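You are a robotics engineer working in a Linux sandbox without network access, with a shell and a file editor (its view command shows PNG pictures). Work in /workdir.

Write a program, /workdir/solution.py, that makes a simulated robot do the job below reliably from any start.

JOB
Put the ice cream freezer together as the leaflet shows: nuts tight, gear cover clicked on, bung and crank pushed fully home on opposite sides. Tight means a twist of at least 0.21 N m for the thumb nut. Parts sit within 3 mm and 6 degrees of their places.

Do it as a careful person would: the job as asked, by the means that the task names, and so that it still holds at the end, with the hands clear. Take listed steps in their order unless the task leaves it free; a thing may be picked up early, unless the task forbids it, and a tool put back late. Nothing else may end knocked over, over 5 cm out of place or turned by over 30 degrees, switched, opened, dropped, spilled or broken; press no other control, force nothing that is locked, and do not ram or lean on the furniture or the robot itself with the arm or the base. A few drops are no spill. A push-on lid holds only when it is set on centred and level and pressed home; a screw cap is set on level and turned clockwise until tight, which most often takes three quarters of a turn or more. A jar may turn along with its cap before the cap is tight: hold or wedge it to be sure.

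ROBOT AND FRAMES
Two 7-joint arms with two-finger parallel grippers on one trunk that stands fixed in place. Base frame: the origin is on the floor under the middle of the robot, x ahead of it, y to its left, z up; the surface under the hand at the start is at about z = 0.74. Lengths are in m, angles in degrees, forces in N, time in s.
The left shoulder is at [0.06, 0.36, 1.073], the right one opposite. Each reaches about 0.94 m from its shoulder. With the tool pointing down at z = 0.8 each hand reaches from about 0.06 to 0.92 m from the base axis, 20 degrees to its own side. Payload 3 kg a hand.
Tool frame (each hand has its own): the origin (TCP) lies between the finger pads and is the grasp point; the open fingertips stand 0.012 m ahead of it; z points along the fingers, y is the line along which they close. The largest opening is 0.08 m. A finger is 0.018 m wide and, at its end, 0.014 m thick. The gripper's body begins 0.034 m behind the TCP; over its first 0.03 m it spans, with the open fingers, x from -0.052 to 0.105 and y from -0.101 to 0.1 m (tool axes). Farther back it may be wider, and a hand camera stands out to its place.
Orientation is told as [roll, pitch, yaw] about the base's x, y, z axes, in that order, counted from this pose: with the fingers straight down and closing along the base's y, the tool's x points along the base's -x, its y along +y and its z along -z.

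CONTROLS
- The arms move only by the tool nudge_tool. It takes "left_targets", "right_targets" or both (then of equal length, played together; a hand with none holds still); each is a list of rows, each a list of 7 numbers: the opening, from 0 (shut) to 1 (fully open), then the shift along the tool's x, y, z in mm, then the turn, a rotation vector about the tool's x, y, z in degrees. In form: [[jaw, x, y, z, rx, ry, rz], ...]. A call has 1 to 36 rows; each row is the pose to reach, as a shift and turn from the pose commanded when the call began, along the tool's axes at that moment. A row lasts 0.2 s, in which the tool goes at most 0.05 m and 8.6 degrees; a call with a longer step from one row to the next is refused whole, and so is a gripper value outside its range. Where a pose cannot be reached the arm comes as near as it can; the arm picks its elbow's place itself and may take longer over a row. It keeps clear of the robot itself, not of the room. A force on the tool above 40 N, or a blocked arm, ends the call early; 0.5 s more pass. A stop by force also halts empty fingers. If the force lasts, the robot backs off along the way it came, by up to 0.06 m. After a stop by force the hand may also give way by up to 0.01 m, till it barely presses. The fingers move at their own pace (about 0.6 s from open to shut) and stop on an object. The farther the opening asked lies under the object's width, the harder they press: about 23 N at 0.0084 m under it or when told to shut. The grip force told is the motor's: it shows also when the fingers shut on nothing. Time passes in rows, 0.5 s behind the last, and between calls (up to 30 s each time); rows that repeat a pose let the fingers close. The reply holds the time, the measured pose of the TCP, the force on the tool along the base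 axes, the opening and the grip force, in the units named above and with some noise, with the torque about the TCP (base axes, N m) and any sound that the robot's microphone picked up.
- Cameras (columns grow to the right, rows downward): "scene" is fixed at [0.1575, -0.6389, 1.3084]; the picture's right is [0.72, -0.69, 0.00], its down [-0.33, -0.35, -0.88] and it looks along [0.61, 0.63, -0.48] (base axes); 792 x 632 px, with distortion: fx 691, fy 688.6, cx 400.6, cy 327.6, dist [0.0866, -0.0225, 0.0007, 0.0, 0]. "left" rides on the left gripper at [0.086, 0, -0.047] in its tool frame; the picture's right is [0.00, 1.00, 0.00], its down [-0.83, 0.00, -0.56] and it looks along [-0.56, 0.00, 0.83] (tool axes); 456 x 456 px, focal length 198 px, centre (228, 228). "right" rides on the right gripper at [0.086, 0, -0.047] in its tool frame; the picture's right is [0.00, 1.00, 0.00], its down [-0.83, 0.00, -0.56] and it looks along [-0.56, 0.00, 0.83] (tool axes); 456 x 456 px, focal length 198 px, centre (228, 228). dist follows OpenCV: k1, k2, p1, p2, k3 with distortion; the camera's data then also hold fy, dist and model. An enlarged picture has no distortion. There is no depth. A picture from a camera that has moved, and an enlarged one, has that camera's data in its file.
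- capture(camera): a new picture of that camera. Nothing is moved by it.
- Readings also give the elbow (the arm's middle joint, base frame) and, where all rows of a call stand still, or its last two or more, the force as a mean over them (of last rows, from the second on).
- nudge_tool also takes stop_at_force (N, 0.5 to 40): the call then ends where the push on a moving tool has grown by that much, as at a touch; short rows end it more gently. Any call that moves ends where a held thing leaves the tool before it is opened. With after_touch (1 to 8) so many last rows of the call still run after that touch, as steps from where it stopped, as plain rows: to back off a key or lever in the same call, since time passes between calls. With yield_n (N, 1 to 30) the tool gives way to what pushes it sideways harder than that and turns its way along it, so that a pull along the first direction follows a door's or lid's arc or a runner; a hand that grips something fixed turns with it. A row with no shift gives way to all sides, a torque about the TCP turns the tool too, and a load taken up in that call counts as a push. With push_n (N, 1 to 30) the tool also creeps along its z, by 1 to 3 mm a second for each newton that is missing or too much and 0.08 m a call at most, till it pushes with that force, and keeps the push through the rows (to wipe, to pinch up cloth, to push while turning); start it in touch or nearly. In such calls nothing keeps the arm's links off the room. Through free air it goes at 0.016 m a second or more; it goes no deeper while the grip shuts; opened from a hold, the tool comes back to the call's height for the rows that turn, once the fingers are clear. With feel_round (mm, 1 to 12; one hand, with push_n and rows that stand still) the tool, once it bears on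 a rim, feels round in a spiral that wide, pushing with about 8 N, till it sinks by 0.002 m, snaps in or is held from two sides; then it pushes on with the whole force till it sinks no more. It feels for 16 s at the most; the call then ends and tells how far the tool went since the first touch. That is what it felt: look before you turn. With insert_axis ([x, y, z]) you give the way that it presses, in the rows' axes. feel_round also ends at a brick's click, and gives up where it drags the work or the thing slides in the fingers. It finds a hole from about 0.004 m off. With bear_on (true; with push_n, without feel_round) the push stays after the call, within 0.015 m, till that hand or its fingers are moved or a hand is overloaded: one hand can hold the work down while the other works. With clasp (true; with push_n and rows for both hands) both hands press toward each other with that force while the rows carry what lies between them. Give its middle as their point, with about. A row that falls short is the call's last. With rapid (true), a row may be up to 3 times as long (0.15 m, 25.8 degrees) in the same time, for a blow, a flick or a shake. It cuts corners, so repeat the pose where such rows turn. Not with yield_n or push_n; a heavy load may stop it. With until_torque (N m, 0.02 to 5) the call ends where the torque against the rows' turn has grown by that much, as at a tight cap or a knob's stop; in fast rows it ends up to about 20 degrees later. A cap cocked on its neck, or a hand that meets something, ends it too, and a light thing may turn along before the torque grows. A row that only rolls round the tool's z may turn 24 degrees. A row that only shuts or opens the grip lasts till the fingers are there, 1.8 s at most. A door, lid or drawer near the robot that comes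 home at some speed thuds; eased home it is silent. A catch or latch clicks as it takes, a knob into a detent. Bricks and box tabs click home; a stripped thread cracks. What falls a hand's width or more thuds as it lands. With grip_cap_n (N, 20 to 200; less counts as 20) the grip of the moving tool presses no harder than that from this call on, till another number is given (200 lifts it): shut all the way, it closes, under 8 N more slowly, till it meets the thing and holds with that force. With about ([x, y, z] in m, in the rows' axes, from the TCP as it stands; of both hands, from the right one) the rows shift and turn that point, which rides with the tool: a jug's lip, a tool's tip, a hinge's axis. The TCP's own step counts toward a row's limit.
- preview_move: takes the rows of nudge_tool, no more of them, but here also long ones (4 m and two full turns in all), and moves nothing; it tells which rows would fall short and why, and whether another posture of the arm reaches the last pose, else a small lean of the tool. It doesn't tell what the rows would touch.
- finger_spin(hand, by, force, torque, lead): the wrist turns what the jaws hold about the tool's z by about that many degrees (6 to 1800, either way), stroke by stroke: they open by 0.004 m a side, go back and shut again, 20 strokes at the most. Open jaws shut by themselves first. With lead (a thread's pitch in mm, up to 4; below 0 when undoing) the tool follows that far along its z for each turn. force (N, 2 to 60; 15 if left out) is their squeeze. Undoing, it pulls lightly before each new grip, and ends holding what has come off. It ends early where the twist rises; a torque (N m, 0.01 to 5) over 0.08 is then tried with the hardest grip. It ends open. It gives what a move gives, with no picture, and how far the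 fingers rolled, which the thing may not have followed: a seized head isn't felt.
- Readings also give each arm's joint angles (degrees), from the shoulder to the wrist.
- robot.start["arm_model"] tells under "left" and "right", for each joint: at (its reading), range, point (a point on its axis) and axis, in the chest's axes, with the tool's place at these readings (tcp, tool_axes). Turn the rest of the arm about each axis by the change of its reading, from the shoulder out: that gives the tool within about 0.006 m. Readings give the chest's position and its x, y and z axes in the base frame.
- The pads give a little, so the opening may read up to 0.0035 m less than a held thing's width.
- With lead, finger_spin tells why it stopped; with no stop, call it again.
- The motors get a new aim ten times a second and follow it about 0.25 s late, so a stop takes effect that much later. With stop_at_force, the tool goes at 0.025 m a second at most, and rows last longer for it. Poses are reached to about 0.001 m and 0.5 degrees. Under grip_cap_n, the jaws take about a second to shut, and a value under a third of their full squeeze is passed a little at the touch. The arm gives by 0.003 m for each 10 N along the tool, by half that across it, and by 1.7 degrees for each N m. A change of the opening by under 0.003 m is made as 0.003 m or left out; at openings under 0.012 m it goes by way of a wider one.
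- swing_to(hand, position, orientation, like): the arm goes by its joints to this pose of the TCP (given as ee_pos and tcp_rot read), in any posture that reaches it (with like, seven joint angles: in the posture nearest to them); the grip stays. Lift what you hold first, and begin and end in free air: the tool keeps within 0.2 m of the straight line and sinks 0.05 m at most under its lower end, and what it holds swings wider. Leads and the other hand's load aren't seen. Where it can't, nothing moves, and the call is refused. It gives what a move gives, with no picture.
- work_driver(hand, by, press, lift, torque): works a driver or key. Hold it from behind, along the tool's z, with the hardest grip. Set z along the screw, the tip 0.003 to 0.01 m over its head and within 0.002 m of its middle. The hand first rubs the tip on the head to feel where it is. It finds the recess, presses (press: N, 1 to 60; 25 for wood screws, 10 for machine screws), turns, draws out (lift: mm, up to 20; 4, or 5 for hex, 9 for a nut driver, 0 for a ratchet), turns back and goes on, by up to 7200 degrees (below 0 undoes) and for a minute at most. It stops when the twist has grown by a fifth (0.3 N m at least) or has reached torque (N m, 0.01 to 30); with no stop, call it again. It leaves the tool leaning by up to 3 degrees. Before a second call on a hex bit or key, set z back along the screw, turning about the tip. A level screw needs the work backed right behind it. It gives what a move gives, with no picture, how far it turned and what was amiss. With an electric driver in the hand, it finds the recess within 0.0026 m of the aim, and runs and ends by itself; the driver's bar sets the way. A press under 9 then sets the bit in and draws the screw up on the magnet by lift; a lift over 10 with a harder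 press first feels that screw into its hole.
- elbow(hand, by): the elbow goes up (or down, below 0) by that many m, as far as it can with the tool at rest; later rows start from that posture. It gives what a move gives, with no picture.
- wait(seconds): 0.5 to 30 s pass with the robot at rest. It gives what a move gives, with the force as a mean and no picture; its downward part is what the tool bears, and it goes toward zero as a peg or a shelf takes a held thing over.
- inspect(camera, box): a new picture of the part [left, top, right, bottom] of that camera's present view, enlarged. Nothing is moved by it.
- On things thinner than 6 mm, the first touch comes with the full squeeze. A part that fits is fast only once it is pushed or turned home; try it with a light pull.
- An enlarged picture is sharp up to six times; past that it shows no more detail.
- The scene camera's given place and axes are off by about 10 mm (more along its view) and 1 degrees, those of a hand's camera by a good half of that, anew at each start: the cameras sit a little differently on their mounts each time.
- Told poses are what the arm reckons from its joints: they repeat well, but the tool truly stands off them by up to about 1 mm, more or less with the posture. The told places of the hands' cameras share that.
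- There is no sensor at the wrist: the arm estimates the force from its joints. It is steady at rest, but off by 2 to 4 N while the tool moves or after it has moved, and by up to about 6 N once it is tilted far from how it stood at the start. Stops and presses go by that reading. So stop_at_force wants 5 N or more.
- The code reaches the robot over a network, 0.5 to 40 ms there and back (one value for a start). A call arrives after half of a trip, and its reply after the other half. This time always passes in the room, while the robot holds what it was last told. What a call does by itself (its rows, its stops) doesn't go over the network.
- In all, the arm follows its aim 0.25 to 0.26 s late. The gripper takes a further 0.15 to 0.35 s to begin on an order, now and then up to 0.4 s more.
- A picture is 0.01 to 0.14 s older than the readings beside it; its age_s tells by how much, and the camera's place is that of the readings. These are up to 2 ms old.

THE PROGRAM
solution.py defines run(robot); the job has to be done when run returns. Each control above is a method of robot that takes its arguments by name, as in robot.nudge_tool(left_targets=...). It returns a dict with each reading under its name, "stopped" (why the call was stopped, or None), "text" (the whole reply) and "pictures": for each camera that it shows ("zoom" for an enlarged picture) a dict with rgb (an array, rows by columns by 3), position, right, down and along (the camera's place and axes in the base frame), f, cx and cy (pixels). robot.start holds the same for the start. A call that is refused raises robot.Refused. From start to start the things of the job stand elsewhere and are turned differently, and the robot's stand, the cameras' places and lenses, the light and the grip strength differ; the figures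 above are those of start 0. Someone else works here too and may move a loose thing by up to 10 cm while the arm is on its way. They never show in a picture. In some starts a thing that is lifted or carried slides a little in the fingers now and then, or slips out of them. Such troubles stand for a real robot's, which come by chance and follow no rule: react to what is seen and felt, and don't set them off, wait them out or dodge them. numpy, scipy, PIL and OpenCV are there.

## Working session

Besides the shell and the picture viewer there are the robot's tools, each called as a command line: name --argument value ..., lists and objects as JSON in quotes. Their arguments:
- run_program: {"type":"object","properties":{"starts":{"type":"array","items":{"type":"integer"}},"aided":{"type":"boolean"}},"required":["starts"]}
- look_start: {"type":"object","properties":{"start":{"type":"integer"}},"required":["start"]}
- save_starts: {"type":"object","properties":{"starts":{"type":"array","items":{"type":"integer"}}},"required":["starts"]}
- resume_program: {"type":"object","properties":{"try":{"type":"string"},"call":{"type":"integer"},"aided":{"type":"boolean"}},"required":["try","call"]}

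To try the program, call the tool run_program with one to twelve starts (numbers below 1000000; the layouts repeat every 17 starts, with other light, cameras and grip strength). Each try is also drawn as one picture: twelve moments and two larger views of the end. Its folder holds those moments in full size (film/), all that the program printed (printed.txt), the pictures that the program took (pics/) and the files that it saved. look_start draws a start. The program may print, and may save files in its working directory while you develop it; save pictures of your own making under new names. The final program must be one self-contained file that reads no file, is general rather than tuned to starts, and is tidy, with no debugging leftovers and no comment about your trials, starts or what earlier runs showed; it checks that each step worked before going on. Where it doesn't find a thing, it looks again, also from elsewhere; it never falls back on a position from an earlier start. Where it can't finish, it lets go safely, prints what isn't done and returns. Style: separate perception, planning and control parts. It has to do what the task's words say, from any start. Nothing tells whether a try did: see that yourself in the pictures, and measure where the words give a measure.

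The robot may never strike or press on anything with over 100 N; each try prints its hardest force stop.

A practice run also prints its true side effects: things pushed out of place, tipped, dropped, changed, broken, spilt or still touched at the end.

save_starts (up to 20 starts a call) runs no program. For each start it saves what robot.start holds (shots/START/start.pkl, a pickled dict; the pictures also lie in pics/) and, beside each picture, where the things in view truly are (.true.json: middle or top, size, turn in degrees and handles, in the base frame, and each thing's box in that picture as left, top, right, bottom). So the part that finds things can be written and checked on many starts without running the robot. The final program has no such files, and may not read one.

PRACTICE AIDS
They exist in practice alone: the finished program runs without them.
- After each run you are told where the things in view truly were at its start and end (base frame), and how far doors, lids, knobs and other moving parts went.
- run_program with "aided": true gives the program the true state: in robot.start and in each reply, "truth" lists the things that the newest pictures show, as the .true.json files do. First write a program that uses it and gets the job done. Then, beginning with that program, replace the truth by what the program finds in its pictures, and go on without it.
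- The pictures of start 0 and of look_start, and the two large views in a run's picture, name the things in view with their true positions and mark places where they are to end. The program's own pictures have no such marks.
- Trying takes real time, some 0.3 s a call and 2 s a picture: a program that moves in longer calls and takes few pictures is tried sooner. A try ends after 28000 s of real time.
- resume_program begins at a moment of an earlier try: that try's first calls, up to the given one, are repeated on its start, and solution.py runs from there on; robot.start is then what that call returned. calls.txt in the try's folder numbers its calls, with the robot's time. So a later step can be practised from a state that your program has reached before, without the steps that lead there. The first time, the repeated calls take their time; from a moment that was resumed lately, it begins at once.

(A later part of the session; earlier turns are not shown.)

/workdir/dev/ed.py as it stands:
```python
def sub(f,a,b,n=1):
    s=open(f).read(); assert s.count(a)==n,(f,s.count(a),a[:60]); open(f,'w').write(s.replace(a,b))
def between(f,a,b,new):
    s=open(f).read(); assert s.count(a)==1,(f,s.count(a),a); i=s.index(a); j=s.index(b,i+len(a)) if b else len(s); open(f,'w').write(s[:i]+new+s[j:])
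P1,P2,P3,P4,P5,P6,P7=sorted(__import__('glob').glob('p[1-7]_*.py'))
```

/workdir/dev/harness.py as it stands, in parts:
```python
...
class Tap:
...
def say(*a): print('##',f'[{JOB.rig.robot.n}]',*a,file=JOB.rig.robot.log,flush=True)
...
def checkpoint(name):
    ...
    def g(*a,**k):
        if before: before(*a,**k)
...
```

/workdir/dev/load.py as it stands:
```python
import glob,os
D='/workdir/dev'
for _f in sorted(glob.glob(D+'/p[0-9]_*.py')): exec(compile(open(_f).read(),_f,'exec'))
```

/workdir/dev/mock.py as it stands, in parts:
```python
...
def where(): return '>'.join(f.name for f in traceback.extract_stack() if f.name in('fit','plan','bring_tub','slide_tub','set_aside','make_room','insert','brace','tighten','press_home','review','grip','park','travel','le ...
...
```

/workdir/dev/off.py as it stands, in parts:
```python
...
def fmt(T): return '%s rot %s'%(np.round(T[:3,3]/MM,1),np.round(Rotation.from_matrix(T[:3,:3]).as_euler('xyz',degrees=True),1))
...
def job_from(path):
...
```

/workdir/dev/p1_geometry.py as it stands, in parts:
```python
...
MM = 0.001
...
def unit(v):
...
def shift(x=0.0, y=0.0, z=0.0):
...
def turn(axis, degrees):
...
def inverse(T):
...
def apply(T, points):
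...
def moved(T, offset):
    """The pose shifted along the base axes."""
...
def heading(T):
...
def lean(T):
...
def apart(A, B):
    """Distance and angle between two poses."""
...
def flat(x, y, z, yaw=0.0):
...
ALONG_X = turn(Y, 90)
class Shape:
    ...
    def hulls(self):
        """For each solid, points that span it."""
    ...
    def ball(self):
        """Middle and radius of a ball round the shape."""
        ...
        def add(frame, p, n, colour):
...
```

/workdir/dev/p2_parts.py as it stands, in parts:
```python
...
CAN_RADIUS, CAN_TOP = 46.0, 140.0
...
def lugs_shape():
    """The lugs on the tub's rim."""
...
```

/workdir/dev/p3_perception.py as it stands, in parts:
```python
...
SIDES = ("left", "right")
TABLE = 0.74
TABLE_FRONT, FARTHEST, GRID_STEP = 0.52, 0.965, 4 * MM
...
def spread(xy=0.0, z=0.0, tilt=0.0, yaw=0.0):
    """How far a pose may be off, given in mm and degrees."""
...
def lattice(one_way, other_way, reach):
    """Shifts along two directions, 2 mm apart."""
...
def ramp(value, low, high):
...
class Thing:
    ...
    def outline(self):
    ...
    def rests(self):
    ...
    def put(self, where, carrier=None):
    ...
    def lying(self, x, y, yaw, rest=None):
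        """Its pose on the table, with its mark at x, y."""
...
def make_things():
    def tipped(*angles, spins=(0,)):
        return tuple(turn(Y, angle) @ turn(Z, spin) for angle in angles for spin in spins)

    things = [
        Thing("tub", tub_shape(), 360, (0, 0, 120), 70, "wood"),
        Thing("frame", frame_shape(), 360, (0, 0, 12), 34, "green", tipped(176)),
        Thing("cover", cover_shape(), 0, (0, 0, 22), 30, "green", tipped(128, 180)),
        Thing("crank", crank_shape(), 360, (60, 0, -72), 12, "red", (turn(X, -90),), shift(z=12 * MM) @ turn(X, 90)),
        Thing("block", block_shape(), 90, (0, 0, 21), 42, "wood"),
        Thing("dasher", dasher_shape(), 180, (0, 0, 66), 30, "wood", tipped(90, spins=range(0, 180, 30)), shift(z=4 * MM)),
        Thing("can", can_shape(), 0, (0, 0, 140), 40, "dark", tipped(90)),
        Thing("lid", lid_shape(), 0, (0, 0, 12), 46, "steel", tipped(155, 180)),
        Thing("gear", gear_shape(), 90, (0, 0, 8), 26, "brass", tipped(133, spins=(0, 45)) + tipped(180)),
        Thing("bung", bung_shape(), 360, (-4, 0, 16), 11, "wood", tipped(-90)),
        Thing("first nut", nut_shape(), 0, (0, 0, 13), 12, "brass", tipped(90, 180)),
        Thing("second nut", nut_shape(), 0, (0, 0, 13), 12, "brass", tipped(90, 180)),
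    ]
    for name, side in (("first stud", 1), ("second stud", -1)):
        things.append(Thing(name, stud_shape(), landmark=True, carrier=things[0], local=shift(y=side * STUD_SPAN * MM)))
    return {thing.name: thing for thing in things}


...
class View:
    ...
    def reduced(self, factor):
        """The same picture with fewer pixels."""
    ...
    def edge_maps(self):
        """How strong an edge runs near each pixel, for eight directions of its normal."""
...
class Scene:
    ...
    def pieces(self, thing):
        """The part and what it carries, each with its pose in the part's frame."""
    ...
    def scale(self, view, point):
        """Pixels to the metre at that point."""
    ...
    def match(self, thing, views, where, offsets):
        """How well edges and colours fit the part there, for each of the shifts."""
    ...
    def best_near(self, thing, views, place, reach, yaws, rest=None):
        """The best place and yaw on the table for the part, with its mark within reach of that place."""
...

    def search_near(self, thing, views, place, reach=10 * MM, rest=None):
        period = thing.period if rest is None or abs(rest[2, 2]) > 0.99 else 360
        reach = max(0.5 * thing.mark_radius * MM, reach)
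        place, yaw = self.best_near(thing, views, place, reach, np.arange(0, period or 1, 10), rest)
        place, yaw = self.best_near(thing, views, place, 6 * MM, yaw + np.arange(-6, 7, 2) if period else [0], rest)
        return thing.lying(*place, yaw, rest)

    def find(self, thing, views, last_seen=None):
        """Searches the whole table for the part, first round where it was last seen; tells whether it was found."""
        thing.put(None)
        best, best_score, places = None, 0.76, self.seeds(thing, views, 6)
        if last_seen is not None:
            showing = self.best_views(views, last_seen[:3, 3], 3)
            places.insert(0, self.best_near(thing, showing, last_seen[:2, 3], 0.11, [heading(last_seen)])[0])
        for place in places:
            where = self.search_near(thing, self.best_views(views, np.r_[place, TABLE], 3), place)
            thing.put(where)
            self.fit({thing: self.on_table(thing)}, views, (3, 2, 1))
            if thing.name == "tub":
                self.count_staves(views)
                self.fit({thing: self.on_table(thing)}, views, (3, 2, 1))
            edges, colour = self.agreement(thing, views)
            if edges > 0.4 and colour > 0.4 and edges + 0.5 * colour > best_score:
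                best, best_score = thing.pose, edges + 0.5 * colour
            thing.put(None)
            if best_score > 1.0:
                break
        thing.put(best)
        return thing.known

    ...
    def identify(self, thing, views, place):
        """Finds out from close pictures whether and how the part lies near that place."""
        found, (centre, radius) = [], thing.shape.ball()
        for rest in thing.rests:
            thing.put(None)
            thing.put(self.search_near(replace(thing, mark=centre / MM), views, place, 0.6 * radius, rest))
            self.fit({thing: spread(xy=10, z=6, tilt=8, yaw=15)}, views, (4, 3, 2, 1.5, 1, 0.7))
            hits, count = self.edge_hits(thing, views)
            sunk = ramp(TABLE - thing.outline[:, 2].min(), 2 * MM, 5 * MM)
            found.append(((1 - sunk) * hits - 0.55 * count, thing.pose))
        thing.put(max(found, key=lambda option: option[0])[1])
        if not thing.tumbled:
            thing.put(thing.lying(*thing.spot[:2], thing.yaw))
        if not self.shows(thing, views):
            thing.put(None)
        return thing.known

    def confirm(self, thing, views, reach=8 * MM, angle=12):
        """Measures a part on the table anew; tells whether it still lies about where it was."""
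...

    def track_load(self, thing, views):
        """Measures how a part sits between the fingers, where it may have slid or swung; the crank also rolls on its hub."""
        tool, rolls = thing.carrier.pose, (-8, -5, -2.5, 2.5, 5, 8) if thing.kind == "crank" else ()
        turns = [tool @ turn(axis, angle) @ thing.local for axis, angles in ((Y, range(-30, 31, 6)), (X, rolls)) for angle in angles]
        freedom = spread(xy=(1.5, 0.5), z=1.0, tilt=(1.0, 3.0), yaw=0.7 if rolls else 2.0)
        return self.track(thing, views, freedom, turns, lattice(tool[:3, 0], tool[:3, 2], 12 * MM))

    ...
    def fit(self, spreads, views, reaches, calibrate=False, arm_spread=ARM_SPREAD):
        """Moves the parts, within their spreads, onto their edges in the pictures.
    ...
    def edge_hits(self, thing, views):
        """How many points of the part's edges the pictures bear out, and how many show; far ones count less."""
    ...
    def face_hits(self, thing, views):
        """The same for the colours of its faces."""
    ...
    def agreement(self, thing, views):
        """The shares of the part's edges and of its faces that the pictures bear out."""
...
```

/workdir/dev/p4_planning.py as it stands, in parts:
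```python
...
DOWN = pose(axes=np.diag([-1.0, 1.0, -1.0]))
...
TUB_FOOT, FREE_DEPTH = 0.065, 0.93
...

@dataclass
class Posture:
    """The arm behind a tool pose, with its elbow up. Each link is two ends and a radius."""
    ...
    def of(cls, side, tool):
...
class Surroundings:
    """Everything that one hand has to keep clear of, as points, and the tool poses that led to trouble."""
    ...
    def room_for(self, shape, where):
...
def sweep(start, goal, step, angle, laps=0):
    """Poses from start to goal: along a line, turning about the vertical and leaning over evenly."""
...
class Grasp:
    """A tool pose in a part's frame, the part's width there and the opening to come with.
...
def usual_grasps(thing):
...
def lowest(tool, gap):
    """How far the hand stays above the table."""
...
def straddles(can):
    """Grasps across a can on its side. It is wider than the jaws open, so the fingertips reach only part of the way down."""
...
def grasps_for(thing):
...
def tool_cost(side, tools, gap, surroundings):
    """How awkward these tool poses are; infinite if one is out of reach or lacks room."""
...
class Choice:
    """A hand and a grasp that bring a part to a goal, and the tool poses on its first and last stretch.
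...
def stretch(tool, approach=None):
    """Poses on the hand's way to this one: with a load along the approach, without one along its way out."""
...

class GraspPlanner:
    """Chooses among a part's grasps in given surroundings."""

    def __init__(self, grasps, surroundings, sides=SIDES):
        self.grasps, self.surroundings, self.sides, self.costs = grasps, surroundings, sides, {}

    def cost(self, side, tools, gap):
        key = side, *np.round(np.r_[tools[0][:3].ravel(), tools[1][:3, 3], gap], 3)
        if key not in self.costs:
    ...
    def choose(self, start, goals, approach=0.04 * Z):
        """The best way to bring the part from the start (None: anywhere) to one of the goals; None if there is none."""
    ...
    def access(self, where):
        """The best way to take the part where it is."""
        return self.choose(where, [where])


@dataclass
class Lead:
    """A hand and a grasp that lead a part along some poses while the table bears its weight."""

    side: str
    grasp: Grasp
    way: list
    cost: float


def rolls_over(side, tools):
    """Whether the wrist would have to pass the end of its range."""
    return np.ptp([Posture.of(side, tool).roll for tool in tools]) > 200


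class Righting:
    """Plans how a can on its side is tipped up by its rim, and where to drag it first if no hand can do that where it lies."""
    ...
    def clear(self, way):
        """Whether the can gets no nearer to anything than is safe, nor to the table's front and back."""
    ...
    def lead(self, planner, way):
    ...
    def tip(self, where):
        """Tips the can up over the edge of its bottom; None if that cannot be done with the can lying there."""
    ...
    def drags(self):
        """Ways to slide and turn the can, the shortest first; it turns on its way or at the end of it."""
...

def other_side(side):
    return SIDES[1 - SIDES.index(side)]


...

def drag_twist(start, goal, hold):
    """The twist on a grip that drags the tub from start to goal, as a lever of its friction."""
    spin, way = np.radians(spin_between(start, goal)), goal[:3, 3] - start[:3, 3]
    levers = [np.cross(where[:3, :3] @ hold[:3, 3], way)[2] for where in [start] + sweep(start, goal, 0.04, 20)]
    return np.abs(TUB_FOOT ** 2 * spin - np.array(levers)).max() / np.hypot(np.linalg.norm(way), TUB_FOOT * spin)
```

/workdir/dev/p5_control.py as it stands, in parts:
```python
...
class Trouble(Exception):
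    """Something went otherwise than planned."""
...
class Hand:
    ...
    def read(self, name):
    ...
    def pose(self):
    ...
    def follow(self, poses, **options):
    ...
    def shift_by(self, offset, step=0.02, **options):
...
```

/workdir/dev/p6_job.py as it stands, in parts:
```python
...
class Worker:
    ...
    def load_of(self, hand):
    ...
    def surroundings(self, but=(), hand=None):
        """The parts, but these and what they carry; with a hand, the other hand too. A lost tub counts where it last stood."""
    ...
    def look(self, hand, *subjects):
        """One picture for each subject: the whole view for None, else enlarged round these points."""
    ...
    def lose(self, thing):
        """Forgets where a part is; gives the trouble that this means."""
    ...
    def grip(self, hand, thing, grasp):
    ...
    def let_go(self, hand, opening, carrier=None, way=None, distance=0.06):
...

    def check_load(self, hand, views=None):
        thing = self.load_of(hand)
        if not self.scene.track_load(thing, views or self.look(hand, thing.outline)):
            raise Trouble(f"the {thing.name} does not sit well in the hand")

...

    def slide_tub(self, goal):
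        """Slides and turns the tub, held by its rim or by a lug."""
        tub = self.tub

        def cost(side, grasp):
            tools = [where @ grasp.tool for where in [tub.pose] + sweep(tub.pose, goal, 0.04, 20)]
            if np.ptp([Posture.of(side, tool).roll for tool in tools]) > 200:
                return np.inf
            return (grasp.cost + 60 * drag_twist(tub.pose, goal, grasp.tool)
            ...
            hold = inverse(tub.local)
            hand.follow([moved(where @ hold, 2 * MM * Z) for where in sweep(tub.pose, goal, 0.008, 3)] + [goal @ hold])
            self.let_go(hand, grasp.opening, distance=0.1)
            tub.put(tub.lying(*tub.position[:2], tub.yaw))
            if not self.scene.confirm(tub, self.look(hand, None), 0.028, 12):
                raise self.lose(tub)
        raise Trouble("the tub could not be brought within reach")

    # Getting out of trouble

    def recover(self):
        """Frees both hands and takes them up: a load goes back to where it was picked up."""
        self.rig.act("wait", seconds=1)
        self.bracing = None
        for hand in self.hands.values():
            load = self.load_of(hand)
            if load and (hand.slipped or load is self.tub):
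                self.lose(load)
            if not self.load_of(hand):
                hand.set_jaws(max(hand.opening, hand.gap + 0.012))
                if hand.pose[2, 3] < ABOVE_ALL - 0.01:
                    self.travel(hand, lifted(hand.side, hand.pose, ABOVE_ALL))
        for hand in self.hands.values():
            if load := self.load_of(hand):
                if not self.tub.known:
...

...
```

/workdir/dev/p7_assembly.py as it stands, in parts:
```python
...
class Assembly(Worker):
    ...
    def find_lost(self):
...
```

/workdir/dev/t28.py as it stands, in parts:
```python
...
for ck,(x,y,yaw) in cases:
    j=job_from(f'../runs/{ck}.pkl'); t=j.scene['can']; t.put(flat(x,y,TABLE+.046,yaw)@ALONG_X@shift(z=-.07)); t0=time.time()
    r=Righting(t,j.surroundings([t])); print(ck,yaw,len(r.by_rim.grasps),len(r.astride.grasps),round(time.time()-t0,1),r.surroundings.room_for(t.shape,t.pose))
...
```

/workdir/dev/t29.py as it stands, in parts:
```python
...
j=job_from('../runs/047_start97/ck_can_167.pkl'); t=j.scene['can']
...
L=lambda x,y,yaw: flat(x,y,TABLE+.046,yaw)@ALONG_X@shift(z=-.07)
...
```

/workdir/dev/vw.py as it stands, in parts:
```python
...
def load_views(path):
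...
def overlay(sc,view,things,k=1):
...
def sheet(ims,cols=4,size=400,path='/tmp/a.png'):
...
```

```bash
cd /workdir/dev; export OMP_NUM_THREADS=1; python3 - <<'E'
from ed import *
between(P4,'    def tip(self, where):','    def drags(self)','''    def tip(self, where):
        """Tips the can up over the edge of its bottom, swivelling on that as the arm needs; None if it cannot be done there."""
        hinge = unit(np.cross(where[:3, 2], Z))
        edge = where[:3, 3] + CAN_RADIUS * MM * np.cross(where[:3, 2], hinge)
        for swivel in (0, 45, -45, 90, -90, 135, -135):
            way = [flat(*edge[:2], TABLE, share * swivel) @ turn(hinge, share * lean(where)) @ moved(where, -edge)
                   for share in np.linspace(0, 1, 13)]
            if (tipping := self.lead(self.by_rim, way)) and self.clear(way) and self.standing.access(way[-1]):
                return tipping
        return None

''')
E
cat >> t29.py <<'E'
t.put(L(.8,.3,90)); r=Righting(t,j.surroundings([t])); print('real scene')
for x,y in ((.72,.25),(.76,.28),(.8,.26),(.8,.3),(.85,.3),(.85,.22)):
    print(x,y,[(yaw,k.side[0],round(float(k.cost),1)) for yaw in range(0,360,30) if (k:=r.tip(L(x,y,yaw)))])
E
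time timeout 560 python3 t29.py | tail -12;  timeout 400 python3 t28.py 2>&1 | tail -12
```

```text
0.65 0.3 [(0, None), (30, None), (60, None), (90, ('l', 2.6)), (120, ('l', 3.4)), (150, None), (180, None), (210, ('l', 2.0)), (240, ('l', 1.0)), (270, ('l', 1.0)), (300, ('l', 1.3)), (330, None)]
0.72 0.3 [(0, None), (30, None), (60, ('l', 2.4)), (90, ('l', 1.9)), (120, ('l', 3.2)), (150, None), (180, None), (210, ('l', 1.9)), (240, ('l', 1.0)), (270, ('l', 1.0)), (300, None), (330, None)]
0.8 0.3 [(0, None), (30, None), (60, None), (90, ('l', 1.7)), (120, ('l', 3.1)), (150, None), (180, None), (210, ('l', 1.9)), (240, ('l', 4.1)), (270, ('l', 1.3)), (300, None), (330, None)]
0.85 0.3 [(0, None), (30, None), (60, None), (90, None), (120, None), (150, None), (180, None), (210, None), (240, None), (270, None), (300, None), (330, None)]
0.75 0.1 [(0, None), (30, None), (60, None), (90, ('l', 2.2)), (120, ('l', 1.5)), (150, None), (180, None), (210, ('l', 1.0)), (240, ('l', 1.0)), (270, None), (300, None), (330, None)]
real scene
0.72 0.25 [(90, 'l', 3.9)]
0.76 0.28 [(90, 'l', 2.4)]
0.8 0.26 []
0.8 0.3 [(120, 'l', 2.5)]
0.85 0.3 []
0.85 0.22 []
<sys>:0: UserWarning: Gimbal lock detected. Setting third angle to zero since it is not possible to uniquely determine all angles.
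[871.  342.3 786. ] rot [-26.2  90.    0. ] [0.9337881  0.37320348 0.786     ] [ 0.89754462  0.44092364 -0.        ] (np.float64(0.7784190801543885), np.float64(0.0))
047_start97/ck_can_167 -47.3 8 120 0.5 0.04
tip here None access ('left', np.float64(4.8593559611321515))
28.4
045_start90/ck_can_157 26.162828045045803 8 120 0.5 0.004263476279199201
tip here None access ('left', np.float64(5.085378744650687))
12.4
real	0m11.874s
user	0m11.594s
sys	0m0.043s
```

```bash
cd /workdir/dev; export OMP_NUM_THREADS=1; cat > t31.py <<'E'
exec(open('off.py').read())
import warnings; warnings.simplefilter('ignore')
L=lambda x,y,yaw: flat(x,y,TABLE+.046,yaw)@ALONG_X@shift(z=-.07)
for ck in ('047_start97/ck_can_167','045_start90/ck_can_157'):
    j=job_from(f'../runs/{ck}.pkl'); t=j.scene['can']; t.put(L(.8,.3,90)); ar=j.surroundings([t]); r=Righting(t,ar)
    more=[]
    for clock in (0,15,30,45):
      for side in (1,-1):
        for alpha in (15,30,45,55):
          for flip in (0,180):
            # can frame when lying: x down
            tool=turn(Z,side*(90+clock)-90)@shift(y=.0452,z=.134)@turn(Y,180+side*-alpha)@turn(Z,flip)
            if lowest(t.pose@tool,.02)>.004 and (t.pose@tool)[2,2]<0: more.append(Grasp(tool,.004,.022,clock/30))
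    p2=GraspPlanner(more,ar); print(ck,len(more),sorted({round(lean(t.pose@g.tool@DOWN)) for g in more}))
    for x in (.68,.74,.8,.86):
      for y in (.22,.28,.34):
        ok=[yaw for yaw in range(0,360,30) if ar.room_for(t.shape,L(x,y,yaw))>.008]
        if ok: print(x,y,'free',len(ok),'3oc',[a for a in ok if r.by_rim.access(L(x,y,a))],'more',[a for a in ok if p2.access(L(x,y,a))])
E
time timeout 560 python3 t31.py
```

```text
047_start97/ck_can_167 42 [35, 38, 45, 47, 52, 55, 60, 61, 64, 75, 76, 77]
0.68 0.22 free 6 3oc [150, 180] more [30, 150, 180]
0.74 0.22 free 10 3oc [120] more [60, 120, 150, 180]
0.74 0.28 free 4 3oc [] more [60, 210]
0.8 0.22 free 12 3oc [90, 120, 150] more [60, 90, 120, 150]
0.8 0.28 free 12 3oc [120, 150] more [90, 120, 150, 180]
0.8 0.34 free 4 3oc [] more [180, 240]
0.86 0.22 free 12 3oc [120, 150] more [90, 120, 150, 180]
0.86 0.28 free 12 3oc [120] more [120, 150, 180, 210]
0.86 0.34 free 4 3oc [150] more [150, 180]
045_start90/ck_can_157 42 [35, 38, 45, 47, 52, 55, 60, 61, 64, 75, 76, 77]
0.68 0.22 free 4 3oc [150, 180] more [150, 180]
0.74 0.22 free 4 3oc [] more [180]
0.8 0.22 free 12 3oc [90, 120, 150] more [60, 90, 120, 150]
0.8 0.28 free 6 3oc [120] more [90, 120]
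0.8 0.34 free 6 3oc [120] more [120, 180, 240]
0.86 0.22 free 12 3oc [120, 150] more [90, 120, 150, 180]
0.86 0.28 free 12 3oc [120] more [120, 150, 180, 210]
0.86 0.34 free 6 3oc [150, 210] more [150, 180, 210]
real	0m26.478s
user	0m26.009s
sys	0m0.320s
```

```bash
cd /workdir/dev; export OMP_NUM_THREADS=1; python3 - <<'E'
from ed import *
between(P4,'''@dataclass
class Lead:''','def other_side(side):','')
sub(P4,'''        return self.choose(where, [where])
''','''        return self.choose(where, [where])

    def slide(self, way):
        """The best way to slide the part along these poses; None if there is none."""
        best, least = None, np.inf
        for side, grasp in itertools.product(self.sides, self.grasps):
            tools = [where @ grasp.tool for where in way]
            cost = grasp.cost + self.cost(side, stretch(tools[0]), grasp.opening)
            if cost < least and not rolls_over(side, tools):
                cost += tool_cost(side, stretch(tools[-1]) + tools[1:-1], grasp.opening, self.surroundings)
                if cost < least:
                    best, least = Choice(side, grasp, way[-1], cost, tools), cost
        return best
''')
sub(P4,'''class GraspPlanner:''','''def rolls_over(side, tools):
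    """Whether the wrist would have to pass the end of its range."""
    return np.ptp([Posture.of(side, tool).roll for tool in tools]) > 200


class GraspPlanner:''')
sub(P4,'''def drag_twist(start, goal, hold):''','''def sliding(shape, start, goal, step, angle):
    """A part's poses from start to goal, as it slides along and turns about its middle."""
    middle = pose(shape.ball()[0])
    return [start] + [where @ inverse(middle) for where in sweep(start @ middle, goal @ middle, step, angle)]


def slides_clear(shape, way, surroundings):
    """Whether a part keeps off the others on its way, and off the table's front and back."""
    points = np.vstack([apply(where, shape.hulls()[0]) for where in way])
    strays = points[(points[:, 0] < TABLE_FRONT + 0.03) | (points[:, 0] > FREE_DEPTH)]
    wanted = min(surroundings.room_for(shape, way[0]) - MM, 8 * MM)
    return (np.max(shape.distance(apply(inverse(way[0]), strays)), initial=0) < 0.012
            and all(surroundings.room_for(shape, where) > wanted for where in way))


def plan_drag(can, surroundings):
    """Slides a can on its side to where it has room, or turns it there, so that a hand gets at its rim; None if that fails."""
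    by_rim, astride = (GraspPlanner(grasps, surroundings) for grasps in (grasps_for(can), straddles(can)))

    def drag(start, goal):
        way = sliding(can.shape, start, goal, 0.03, 20)
        return slides_clear(can.shape, way, surroundings) and astride.slide(way)

    options, middle = [], pose(apply(can.pose, can.shape.ball()[0]))
    for offset in sorted(15 * lattice(X, Y, 16 * MM), key=np.linalg.norm):
        there, stays = moved(can.pose, offset), np.linalg.norm(offset) < MM
        if slide := drag(can.pose, there):
            for angle in range(-165, 166, 15):
                goal = moved(middle, offset) @ turn(Z, angle) @ inverse(middle) @ can.pose
                if (pinch := by_rim.access(goal)) and (spin := drag(there, goal)):
                    options.append((pinch.cost + spin.cost, spin if stays else slide))
        if len(options) > (0 if stays else 12):
            break
    return min(options, key=lambda option: option[0])[1] if options else None


def drag_twist(start, goal, hold):''')
between(P6,'    def slide_tub(self, goal):','    # Getting out of trouble','''    def slide(self, hand, thing, grasp, goal):
        """Slides a part over the table. After a trouble it is left where it is."""
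        self.grip(hand, thing, grasp)
        del self.picked_from[thing]
        hold = inverse(thing.local)
        way = sliding(thing.shape, thing.pose, goal, 0.008, 3)[1:]
        hand.follow([moved(where @ hold, 2 * MM * Z) for where in way] + [goal @ hold])
        self.let_go(hand, grasp.opening, distance=0.1)
        thing.put(goal)
        if not self.scene.confirm(thing, self.look(hand, None), 0.028, 12):
            raise self.lose(thing)

    def slide_tub(self, goal):
        """Slides and turns the tub, held by its rim or by a lug."""
        tub = self.tub

        def cost(side, grasp):
            tools = [where @ grasp.tool for where in sliding(tub.shape, tub.pose, goal, 0.04, 20)]
            if rolls_over(side, tools):
                return np.inf
            return (grasp.cost + 60 * drag_twist(tub.pose, goal, grasp.tool)
                    + tool_cost(side, tools[:1], grasp.opening, own) + tool_cost(side, tools, grasp.opening, around))

        for _ in range(4):
            distance, angle = apart(tub.pose, goal)
            if distance < 0.015 and angle < 7:
                return
            around = self.surroundings([tub])
            own = Surroundings([(lugs_shape() if piece is tub else piece.shape, piece.pose) for piece in self.scene.pieces(tub)])
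            options = [(cost(side, grasp), side, grasp) for side in SIDES for grasp in usual_grasps(tub)]
            least, side, grasp = min(options, key=lambda option: option[0])
            if not np.isfinite(least):
                break
            self.slide(self.hands[side], tub, grasp, tub.lying(*goal[:2, 3], heading(goal)))
        raise Trouble("the tub could not be brought within reach")

''')
sub(P6,"if load and (hand.slipped or load is self.tub):","if load and (hand.slipped or load not in self.picked_from):")
E
cat > t28.py <<'E'
exec(open('off.py').read())
import warnings; warnings.simplefilter('ignore')
cases=[('047_start97/ck_can_167',(.9005,.165,-47.3)),('045_start90/ck_can_157',(.934,.374,26.2))]
for ck,(x,y,yaw) in cases:
    j=job_from(f'../runs/{ck}.pkl'); t=j.scene['can']; t.put(flat(x,y,TABLE+.046,yaw)@ALONG_X@shift(z=-.07)); print(ck)
    for _ in range(4):
        t0=time.time(); ar=j.surroundings([t]); a=GraspPlanner(grasps_for(t),ar).access(t.pose)
        if a: print('pinch',a.side,round(a.cost,1),fmt(a.tools[0]@DOWN)); break
        dr=plan_drag(t,ar)
        if not dr: print('none',time.time()-t0); break
        e=dr.goal; print(dr.side,round(dr.cost,1),fmt(dr.tools[0]@DOWN),'->',apply(e,[0,0,.07]).round(3),round(heading(e@inverse(ALONG_X))),round(time.time()-t0,1)); t.put(e)
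E
timeout 560 python3 t28.py
```

```text
047_start97/ck_can_167
left 3.5 [876.8 190.7 826.9] rot [  0.  -40.  -47.3] -> [0.78  0.285 0.786] -47 31.8
left 1.4 [780.5 285.  823.9] rot [  0.    0.  -47.3] -> [0.781 0.285 0.786] 103 2.5
pinch left 1.3 [722.4 337.3 788.8] rot [ -0.   45.  102.7]
045_start90/ck_can_157
left 4.3 [902.6 358.5 826.3] rot [  0.  -20.   26.2] -> [0.814 0.314 0.786] 26 5.2
left 0.1 [814.  314.  823.9] rot [   0.     0.  -153.8] -> [0.814 0.314 0.786] 146 1.9
pinch left 1.1 [788.5 385.5 786. ] rot [ -0.   60.  146.2]
```

```bash
cd /workdir/dev; export OMP_NUM_THREADS=1; cat build.py; python3 - <<'E'
from ed import *
sub(P3,'''    def track_load(self, thing, views):
''','''    def track_load(self, thing, views, swing=30):
''')
sub(P3,"((Y, range(-30, 31, 6)), (X, rolls))","((Y, range(-swing, swing + 1, 6)), (X, rolls))")
sub(P6,'''    def check_load(self, hand, views=None):
        thing = self.load_of(hand)
        if not self.scene.track_load(thing, views or self.look(hand, thing.outline)):''','''    def check_load(self, hand, views=None, swing=30):
        thing = self.load_of(hand)
        if not self.scene.track_load(thing, views or self.look(hand, thing.outline), swing):''')
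E
cat > z.py <<'E'
def experiment(j):
    can=j.scene['can']; j.find_lost(); say('found',fmt(can.pose))
    for _ in range(4):
        checkpoint('lying_%d'%j.rig.robot.n)
        around=j.surroundings([can])
        if choice:=GraspPlanner(grasps_for(can),around).access(can.pose): break
        drag=plan_drag(can,around); say('drag',fmt(drag.goal))
        j.slide(j.hands[drag.side],can,drag.grasp,drag.goal); say('now',fmt(can.pose))
    hand=j.hands[choice.side]; j.grip(hand,can,choice.grasp); say('local',fmt(can.local))
    for _ in range(3):
        hand.shift_by(0.05*Z,step=0.008); j.check_load(hand,j.look(hand,None),90); say('hang',fmt(can.local),'lean',lean(can.pose)); j.rig.robot.capture(camera='scene')
E
python3 build.py z.py 047_start97 can_167
```

```text
import sys,glob,base64,pickle,os
os.chdir(os.path.dirname(os.path.abspath(__file__)))
src=''.join(open(f).read() for f in sorted(glob.glob('p[0-9]_*.py')))
if len(sys.argv)>1:
    st=''
    if len(sys.argv)>2:
        b=open(f'../runs/{sys.argv[2]}/ck_{sys.argv[3]}.pkl','rb').read(); d=pickle.loads(b); d['n']+=int(sys.argv[4]) if len(sys.argv)>4 else 0; b=pickle.dumps(d); st=base64.b64encode(b).decode(); print('resume',sys.argv[2],'call',pickle.loads(b)['n'])
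    src+=open('harness.py').read()+f'\nSTATE={st!r}\n'+open(sys.argv[1]).read()
compile(src,'s','exec'); open('../solution.py','w').write(src)
resume 047_start97 call 167
```

resume_program --try "047_start97" --call 167

```text
start 97: the program ran to its end; ended at 400 s after 37 calls; force stops 0; side effects: none; picture: runs/048_start97/film.png
truly, at the start (base frame, m): wooden freezer tub middle [0.788, 0.062, 0.839], turned -85.0 degrees; cream can middle [0.792, 0.278, 0.81], turned -82.0 degrees; dasher middle [0.877, 0.457, 0.841], turned -81.0 degrees; can lid middle [0.656, 0.347, 0.754], turned -91.0 degrees; gear frame middle [0.775, -0.149, 0.755], turned -90.0 degrees; drive gear middle [0.766, 0.49, 0.751], turned -78.0 degrees; freezer crank middle [0.672, -0.167, 0.752], turned -103.0 degrees; wooden bung middle [0.643, 0.228, 0.75], turned -100.0 degrees; gear cover middle [0.823, -0.313, 0.761], turned -12.0 degrees; thumb nut middle [0.62, 0.128, 0.747], turned -3.0 degrees; thumb nut middle [0.59, 0.077, 0.747], turned 32.0 degrees
truly, at the end (base frame, m): wooden freezer tub middle [0.668, 0.051, 0.84], turned -134.0 degrees; cream can middle [0.9, 0.165, 0.786], turned -137.0 degrees; dasher middle [0.877, 0.457, 0.841], turned -81.0 degrees; can lid middle [0.656, 0.347, 0.754], turned -91.0 degrees; gear frame middle [0.775, -0.149, 0.755], turned -90.0 degrees; drive gear middle [0.766, 0.49, 0.751], turned -78.0 degrees; freezer crank middle [0.672, -0.167, 0.752], turned -103.0 degrees; wooden bung middle [0.746, 0.132, 0.845], turned -134.0 degrees; gear cover middle [0.823, -0.313, 0.761], turned -12.0 degrees; thumb nut middle [0.73, 0.399, 0.747], turned -72.0 degrees; thumb nut middle [0.691, -0.299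, 0.747], turned 33.0 degrees
204 ['can'] the can was not found
STOP 204 Trouble('the can was not found') ['find_lost:2348', 'search:2031']
```

```bash
cd /workdir/dev; export OMP_NUM_THREADS=1; grep "^#" ../runs/048_start97/log.txt | cut -c1-170 | head -20; ls ../runs/048_start97/views_id*; python3 - <<'E'
exec(open('vw.py').read())
import glob
ims=[]
for f in sorted(glob.glob('../runs/048_start97/views_id_*.pkl'))[:1]:
    sc,views,d=load_views(f[8:]); t=sc['can']; t.put(pose((.8534,.2163,.786))@turn(Z,-47.2)@turn(Y,90))
    ims+=[overlay(sc,v,[t]) for v in views]; print(sc.agreement(t,views),[sc.scale(v,t.position) for v in views])
    ims+=[np.dstack([v.reduced(2).edge_maps().max(0)]*3) for v in views]
sheet(ims,4,420)
E
```

```text
## [167] replay off by [0.2 0.5]
## [173] find can 2 None 
## [173] suspects can [[892.0, 170.0], [632.0, 286.0]] near [789. 276.]
#  agree can [0.29 0.12] NO  [887.2 177.4 740. ] rot [ 0.   0.  -5.3] v3
## [180] identify can [892. 170.] None 
#  agree can [0.15 0.29] NO  [536.7 270.1 789.7] rot [-127.2   87.9  -76.2] v5
## [186] identify can [632. 286.] None 
## [189] find can 3 None 
## [189] suspects can [[896.0, 166.0], [520.0, 330.0]] near [789. 276.]
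#  agree can [0.17 0.25] NO  [516.6 356.  740. ] rot [0.  0.  0.2] v9
## [196] identify can [520. 330.] None 
## [200] find can 4 None 
## [200] suspects can [[896.0, 166.0], [520.0, 330.0]] near [789. 276.]
## [202] find can 5 None 
## [202] suspects can [[892.0, 170.0], [520.0, 314.0]] near [789. 276.]
## [204] find can 6 None 
## [204] suspects can [[892.0, 170.0], [520.0, 314.0]] near [789. 276.]
## [204] TROUBLE the can was not found ['_run_module_as_main', '_run_code', 'find_lost', 'search']
## [204] Traceback (most recent call last):
## [204] real s 54
../runs/048_start97/views_id_180.pkl
../runs/048_start97/views_id_186.pkl
../runs/048_start97/views_id_196.pkl
(np.float64(0.8551236749116607), 0.0) [np.float64(2139.509009943395), np.float64(2652.3185197095445)]
```

View /tmp/a.png

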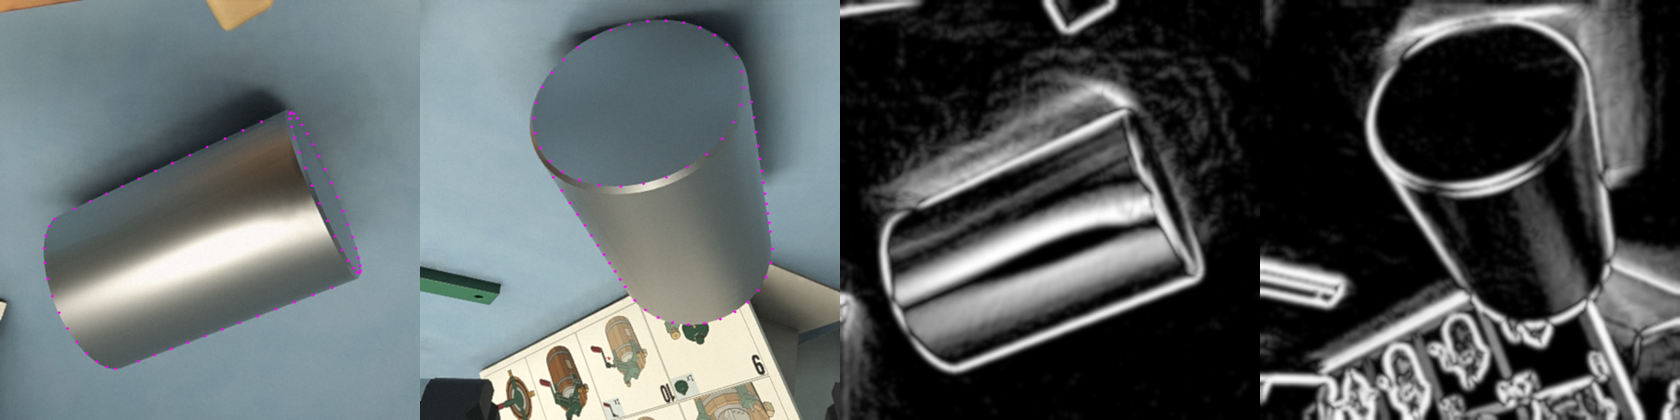

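```bash
cd /workdir/dev; export OMP_NUM_THREADS=1; cat > t32.py <<'E'
exec(open('vw.py').read())
import warnings; warnings.simplefilter('ignore')
sc,views,d=load_views('048_start97/views_id_180.pkl'); t=sc['can']; t.put(None); l=replace(t,mark=(0,0,70)); rest=t.rests[1]; print(fmt(rest))
ticks=np.linspace(-.05,.05,41); offs=np.array([(x,y,0) for x in ticks for y in ticks])
for yaw in list(range(0,360,10))+[313]:
    S=sc.match(l,views,l.lying(*d['place'],yaw,rest),offs); print(yaw,round(float(S.max()),2),np.round((d['place']+offs[S.argmax(),:2])/MM),end=' | ')
print()
w=sc.search_near(l,views,d['place'],.05,rest); print(fmt(w),apply(w,[0,0,.07]))
t.put(w); sc.fit({t: spread(xy=10, z=6, tilt=8, yaw=15)}, views, (4, 3, 2, 1.5, 1, 0.7)); print(fmt(t.pose),sc.agreement(t,views),sc.edge_hits(t,views),t.outline[:,2].min())
E
python3 t32.py
```

```text
[ 0.  0. 46.] rot [-0. 90.  0.]
0 0.12 [914. 203.] | 10 0.11 [907. 128.] | 20 0.15 [927. 185.] | 30 0.17 [922. 195.] | 40 0.18 [917. 203.] | 50 0.21 [842. 125.] | 60 0.17 [854. 120.] | 70 0.16 [877. 120.] | 80 0.18 [872. 160.] | 90 0.21 [874. 158.] | 100 0.27 [874. 158.] | 110 0.29 [882. 158.] | 120 0.33 [889. 160.] | 130 0.46 [900. 153.] | 140 0.33 [904. 170.] | 150 0.26 [910. 180.] | 160 0.28 [932. 168.] | 170 0.27 [937. 173.] | 180 0.38 [940. 178.] | 190 0.48 [934. 190.] | 200 0.41 [942. 198.] | 210 0.47 [920. 203.] | 220 0.5 [942. 175.] | 230 0.41 [917. 205.] | 240 0.33 [920. 210.] | 250 0.3 [922. 170.] | 260 0.25 [910. 218.] | 270 0.19 [877. 158.] | 280 0.21 [872. 160.] | 290 0.21 [884. 158.] | 300 0.26 [892. 160.] | 310 0.49 [902. 165.] | 320 0.29 [897. 163.] | 330 0.19 [889. 158.] | 340 0.16 [887. 143.] | 350 0.14 [887. 135.] | 313 0.6 [900. 165.] | 
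[995.6 219.1 786. ] rot [144.  90.   0.] [0.939 0.178 0.786]
[994.6 224.  787.9] rot [-179.    88.9   38.9] (np.float64(0.20952380952380953), np.float64(0.514086040998708)) (np.float64(33.0), 155.0) 0.7392478195445734
```

```bash
cd /workdir/dev; export OMP_NUM_THREADS=1; python3 - <<'E'
from ed import *
between(P3,'    def search_near(self','    def find(self','''    def search_near(self, thing, views, place, reach=10 * MM, rest=None, yaws=None):
        """The part's best pose near that place: about one of these yaws, or else any."""
        yaws = np.arange(0, thing.period or 1, 10) if yaws is None else yaws
        place, yaw = self.best_near(thing, views, place, max(0.5 * thing.mark_radius * MM, reach), yaws, rest)
        place, yaw = self.best_near(thing, views, place, 6 * MM, yaw + np.arange(-6, 7, 2) if len(yaws) > 1 else yaws, rest)
        return thing.lying(*place, yaw, rest)

''')
between(P3,'''        for rest in thing.rests:
            thing.put(None)''','''        thing.put(max(found''','''        for rest in thing.rests:
            yaws = np.arange(0, (thing.period or 1) if abs(rest[2, 2]) > 0.99 else 360, 10)
            for quarter in np.split(yaws, max(len(yaws) // 9, 1)):
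                thing.put(None)
                thing.put(self.search_near(replace(thing, mark=centre / MM), views, place, 0.6 * radius, rest, quarter))
                self.fit({thing: spread(xy=10, z=6, tilt=8, yaw=15)}, views, (4, 3, 2, 1.5, 1, 0.7))
                hits, count = self.edge_hits(thing, views)
                sunk = ramp(TABLE - thing.outline[:, 2].min(), 2 * MM, 5 * MM)
                found.append(((1 - sunk) * hits - 0.55 * count, thing.pose))
''')
E
cat > t26.py <<'E'
exec(open('vw.py').read())
import glob,ast,warnings; warnings.simplefilter('ignore')
k=int(sys.argv[1]); files=sorted(glob.glob('../runs/*/views_id_*.pkl'))[::-1][k::2]
old={l.split()[1]:l for i in (0,1) for l in open(f'/tmp/t26_{i}.txt') if l[:4] in('same','DIFF')}
for f in files:
    try: sc,views,d=load_views(f[8:])
    except Exception as e: print(f,'load',e); continue
    t=sc[d['thing']]; t.put(None); t0=time.time()
    a=sc.identify(t,views,d['place']); pa=a and (t.spot,t.pose[:3,2],sc.agreement(t,views)[0])
    s=lambda p: p and (np.round(p[0]/MM).tolist(),np.round(p[1],1).tolist(),round(float(p[2]),2))
    o=old.get(f[8:],'] False'); o=o[o.index(']')+2:].strip(); o=False if o.startswith('False') else ast.literal_eval(o[:o.index(')')+1])
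    same=(not a and not o) or (a and o and np.linalg.norm(pa[0]/MM-o[0])<2.5 and pa[1]@unit(o[1])>.98)
    print('same' if same else 'DIFF',f[8:],t.name,np.round(d['place']/MM),o,s(pa),round(time.time()-t0),flush=True)
E
(python3 t26.py 0 > /tmp/t26b_0.txt 2>&1 &) ; timeout 570 python3 t26.py 1 > /tmp/t26b_1.txt 2>&1; cat /tmp/t26b_?.txt | wc -l; grep -hv "^same" /tmp/t26b_?.txt | cut -c1-220
```

```text
111
DIFF 048_start97/views_id_180.pkl can [892. 170.] False ([853.0, 216.0, 786.0], [-0.7, 0.7, -0.0], 0.77) 1
DIFF 047_start97/views_id_331.pkl can [884. 222.] False ([853.0, 217.0, 786.0], [-0.7, 0.7, -0.0], 0.79) 1
DIFF 047_start97/views_id_311.pkl can [880. 222.] False ([853.0, 217.0, 786.0], [-0.7, 0.7, -0.0], 0.73) 1
DIFF 047_start97/views_id_291.pkl can [880. 222.] False ([948.0, 114.0, 786.0], [0.7, -0.7, -0.0], 0.9) 1
DIFF 047_start97/views_id_257.pkl can [880. 222.] False ([947.0, 114.0, 786.0], [0.7, -0.7, -0.0], 0.92) 1
DIFF 047_start97/views_id_223.pkl can [936.  58.] ([938.0, 102.0, 787.0], [0.7, -0.7, 0.0], 0.52) False 2
DIFF 047_start97/views_id_204.pkl can [928.  94.] ([948.0, 113.0, 786.0], [0.7, -0.7, 0.0], 0.95) False 1
DIFF 042_start58/views_id_125.pkl can [884. 234.] ([813.0, 221.0, 880.0], [0.0, 0.0, 1.0], 0.65) False 1
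DIFF 047_start97/views_id_318.pkl can [936.  58.] ([948.0, 113.0, 786.0], [0.7, -0.7, 0.0], 0.95) False 1
DIFF 047_start97/views_id_298.pkl can [936.  58.] ([948.0, 113.0, 787.0], [0.7, -0.7, 0.0], 0.94) False 2
DIFF 047_start97/views_id_279.pkl can [932.  86.] ([948.0, 113.0, 786.0], [0.7, -0.7, 0.0], 0.96) False 1
DIFF 047_start97/views_id_241.pkl can [932.  54.] ([939.0, 103.0, 786.0], [0.7, -0.7, 0.0], 0.55) False 2
DIFF 047_start97/views_id_216.pkl can [880. 222.] False ([853.0, 216.0, 786.0], [-0.7, 0.7, -0.0], 0.82) 1
DIFF 044_start77/views_id_578.pkl cover [ 844. -286.] ([837.0, -298.0, 762.0], [0.5, -0.6, -0.7], 0.72) False 1
```

```bash
cd /workdir/dev; export OMP_NUM_THREADS=1; cat > t33.py <<'E'
exec(open('vw.py').read())
import warnings; warnings.simplefilter('ignore')
for f,pl in (('044_start77/views_id_578',None),('048_start97/views_id_180',None),('047_start97/views_id_216',None),('047_start97/views_id_298',(.9,.16)),('047_start97/views_id_241',(.9,.16))):
    self,views,d=load_views(f+'.pkl'); thing=self[d['thing']]; place=d['place'] if pl is None else np.array(pl); centre,radius=thing.shape.ball(); print(f); out=[]
    for rest in thing.rests:
        yaws = np.arange(0, (thing.period or 1) if abs(rest[2, 2]) > 0.99 else 360, 10)
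        for quarter in np.split(yaws, max(len(yaws) // 9, 1)):
            thing.put(None)
            thing.put(self.search_near(replace(thing, mark=centre / MM), views, place, 0.6 * radius, rest, quarter))
            self.fit({thing: spread(xy=10, z=6, tilt=8, yaw=15)}, views, (4, 3, 2, 1.5, 1, 0.7))
            h,c=self.edge_hits(thing, views); fh,fc=self.face_hits(thing,views)
            out.append((round(h-.55*c),round(h),round(c),round(float(fh)),round(fc),np.round(thing.spot/MM).tolist(),np.round(thing.pose[:3,2],1).tolist(),round(float(thing.outline[:,2].min()-TABLE)*1000,1)))
    for o in sorted(out)[::-1][:3]: print('  ',o)
E
python3 t33.py
```

```text
044_start77/views_id_578
   (27, 102, 137, 256, 263, [838.0, -296.0, 759.0], [0.5, -0.6, -0.6], -3.6)
   (-6, 52, 106, 203, 269, [836.0, -283.0, 765.0], [0.5, 0.5, -0.7], 3.7)
   (-11, 71, 149, 225, 277, [825.0, -303.0, 764.0], [-0.0, -0.8, -0.7], 2.0)
048_start97/views_id_180
   (61, 193, 240, 1, 85, [853.0, 216.0, 786.0], [-0.7, 0.7, -0.0], -0.1)
   (53, 130, 140, 0, 0, [948.0, 114.0, 786.0], [0.7, -0.7, -0.0], 0.5)
   (-45, 77, 222, 8, 96, [887.0, 177.0, 879.0], [-0.0, -0.0, 1.0], -1.5)
047_start97/views_id_216
   (65, 196, 238, 0, 55, [853.0, 216.0, 786.0], [-0.7, 0.7, -0.0], -0.5)
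   (44, 105, 111, 0, 0, [948.0, 114.0, 786.0], [0.7, -0.7, -0.0], -0.5)
   (-41, 18, 108, 0, 0, [975.0, 246.0, 781.0], [0.8, 0.6, -0.0], -4.6)
047_start97/views_id_298
   (54, 127, 133, 3, 5, [948.0, 114.0, 787.0], [0.7, -0.7, 0.0], 0.5)
   (-12, 7, 34, 0, 0, [799.0, 241.0, 785.0], [-0.7, 0.7, 0.0], -2.0)
   (-21, 27, 88, 0, 0, [979.0, 213.0, 786.0], [0.6, 0.8, 0.0], -1.8)
047_start97/views_id_241
   (55, 128, 133, 11, 13, [948.0, 114.0, 786.0], [0.7, -0.7, 0.0], 0.1)
   (-8, 10, 33, 0, 0, [788.0, 230.0, 782.0], [-0.8, 0.6, -0.0], -4.3)
   (-19, 29, 87, 0, 0, [975.0, 207.0, 785.0], [0.7, 0.8, -0.0], -0.5)
```

```bash
cd /workdir/dev; export OMP_NUM_THREADS=1; grep -ah "identify cover.*tumbled" ../runs/*/log.txt | cut -c1-140 | head; python3 - <<'E'
from ed import *
sub(P3,'''                hits, count = self.edge_hits(thing, views)
                sunk =''','''                hits, count = np.add(self.edge_hits(thing, views), self.face_hits(thing, views))
                sunk =''')
E
(python3 t26.py 0 > /tmp/t26b_0.txt 2>&1 &) ; timeout 570 python3 t26.py 1 > /tmp/t26b_1.txt 2>&1; sleep 15; cat /tmp/t26b_?.txt | wc -l; grep -hv "^same" /tmp/t26b_?.txt | cut -c1-220
```

```text
## [578] identify cover [ 844. -286.] [ 826.8 -285.6  777. ] rot [179.5  47.8 129.2] tumbled
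113
DIFF 048_start97/views_id_180.pkl can [892. 170.] False ([948.0, 114.0, 786.0], [0.7, -0.7, -0.0], 0.91) 1
DIFF 047_start97/views_id_331.pkl can [884. 222.] False ([948.0, 114.0, 786.0], [0.7, -0.7, -0.0], 0.89) 1
DIFF 047_start97/views_id_311.pkl can [880. 222.] False ([853.0, 217.0, 786.0], [-0.7, 0.7, -0.0], 0.73) 1
DIFF 047_start97/views_id_291.pkl can [880. 222.] False ([948.0, 114.0, 786.0], [0.7, -0.7, -0.0], 0.9) 1
DIFF 047_start97/views_id_257.pkl can [880. 222.] False ([947.0, 114.0, 786.0], [0.7, -0.7, -0.0], 0.92) 1
DIFF 047_start97/views_id_223.pkl can [936.  58.] ([938.0, 102.0, 787.0], [0.7, -0.7, 0.0], 0.52) False 1
DIFF 047_start97/views_id_204.pkl can [928.  94.] ([948.0, 113.0, 786.0], [0.7, -0.7, 0.0], 0.95) False 1
DIFF 042_start58/views_id_125.pkl can [884. 234.] ([813.0, 221.0, 880.0], [0.0, 0.0, 1.0], 0.65) False 1
DIFF 047_start97/views_id_318.pkl can [936.  58.] ([948.0, 113.0, 786.0], [0.7, -0.7, 0.0], 0.95) False 2
DIFF 047_start97/views_id_298.pkl can [936.  58.] ([948.0, 113.0, 787.0], [0.7, -0.7, 0.0], 0.94) False 2
DIFF 047_start97/views_id_279.pkl can [932.  86.] ([948.0, 113.0, 786.0], [0.7, -0.7, 0.0], 0.96) False 1
DIFF 047_start97/views_id_241.pkl can [932.  54.] ([939.0, 103.0, 786.0], [0.7, -0.7, 0.0], 0.55) False 2
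DIFF 047_start97/views_id_216.pkl can [880. 222.] False ([948.0, 114.0, 786.0], [0.7, -0.7, -0.0], 0.93) 1
DIFF 044_start77/views_id_578.pkl cover [ 844. -286.] ([837.0, -298.0, 762.0], [0.5, -0.6, -0.7], 0.72) False 1
```

```bash
cd /workdir/dev; export OMP_NUM_THREADS=1; python3 - <<'E'
from ed import *
sub(P3,"tipped(128, 180)","tipped(132, 180)")
E
python3 t33.py | head -4; python3 build.py z.py 047_start97 can_167
```

```text
044_start77/views_id_578
   (46, 117, 130, 257, 268, [837.0, -297.0, 761.0], [0.5, -0.5, -0.7], -0.8)
   (-3, 55, 105, 213, 277, [836.0, -282.0, 761.0], [0.4, 0.6, -0.7], -0.2)
   (-9, 48, 103, 203, 281, [830.0, -277.0, 762.0], [0.1, 0.7, -0.7], 0.5)
resume 047_start97 call 167
```

resume_program --try "047_start97" --call 167

```text
start 97: the program ran to its end; ended at 408 s after 22 calls; force stops 0; side effects: none; picture: runs/049_start97/film.png
truly, at the start (base frame, m): wooden freezer tub middle [0.788, 0.062, 0.839], turned -85.0 degrees; cream can middle [0.792, 0.278, 0.81], turned -82.0 degrees; dasher middle [0.877, 0.457, 0.841], turned -81.0 degrees; can lid middle [0.656, 0.347, 0.754], turned -91.0 degrees; gear frame middle [0.775, -0.149, 0.755], turned -90.0 degrees; drive gear middle [0.766, 0.49, 0.751], turned -78.0 degrees; freezer crank middle [0.672, -0.167, 0.752], turned -103.0 degrees; wooden bung middle [0.643, 0.228, 0.75], turned -100.0 degrees; gear cover middle [0.823, -0.313, 0.761], turned -12.0 degrees; thumb nut middle [0.62, 0.128, 0.747], turned -3.0 degrees; thumb nut middle [0.59, 0.077, 0.747], turned 32.0 degrees
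truly, at the end (base frame, m): wooden freezer tub middle [0.668, 0.051, 0.84], turned -134.0 degrees; cream can middle [0.904, 0.167, 0.786], turned -138.0 degrees; dasher middle [0.877, 0.457, 0.841], turned -81.0 degrees; can lid middle [0.656, 0.347, 0.754], turned -91.0 degrees; gear frame middle [0.775, -0.149, 0.755], turned -90.0 degrees; drive gear middle [0.766, 0.49, 0.751], turned -78.0 degrees; freezer crank middle [0.672, -0.167, 0.752], turned -103.0 degrees; wooden bung middle [0.746, 0.132, 0.845], turned -134.0 degrees; gear cover middle [0.823, -0.313, 0.761], turned -12.0 degrees; thumb nut middle [0.73, 0.399, 0.747], turned -72.0 degrees; thumb nut middle [0.691, -0.299, 0.747], turned 33.0 degrees; dasher block middle [0.877, 0.457, 0.751], turned -81.0 degrees; ice cream freezer leaflet middle [1.076, -0.162, 0.873], turned -98.0 degrees
189 ['can'] the left arm fell short
STOP 189 Trouble('the left arm fell short') ['slide:2113', 'g:2757', 'grip:2049', 'close_in:2057', 'g:2757', 'let_go:2068', 'shift_by:1831', 'move:1828', 'follow:1823']
```

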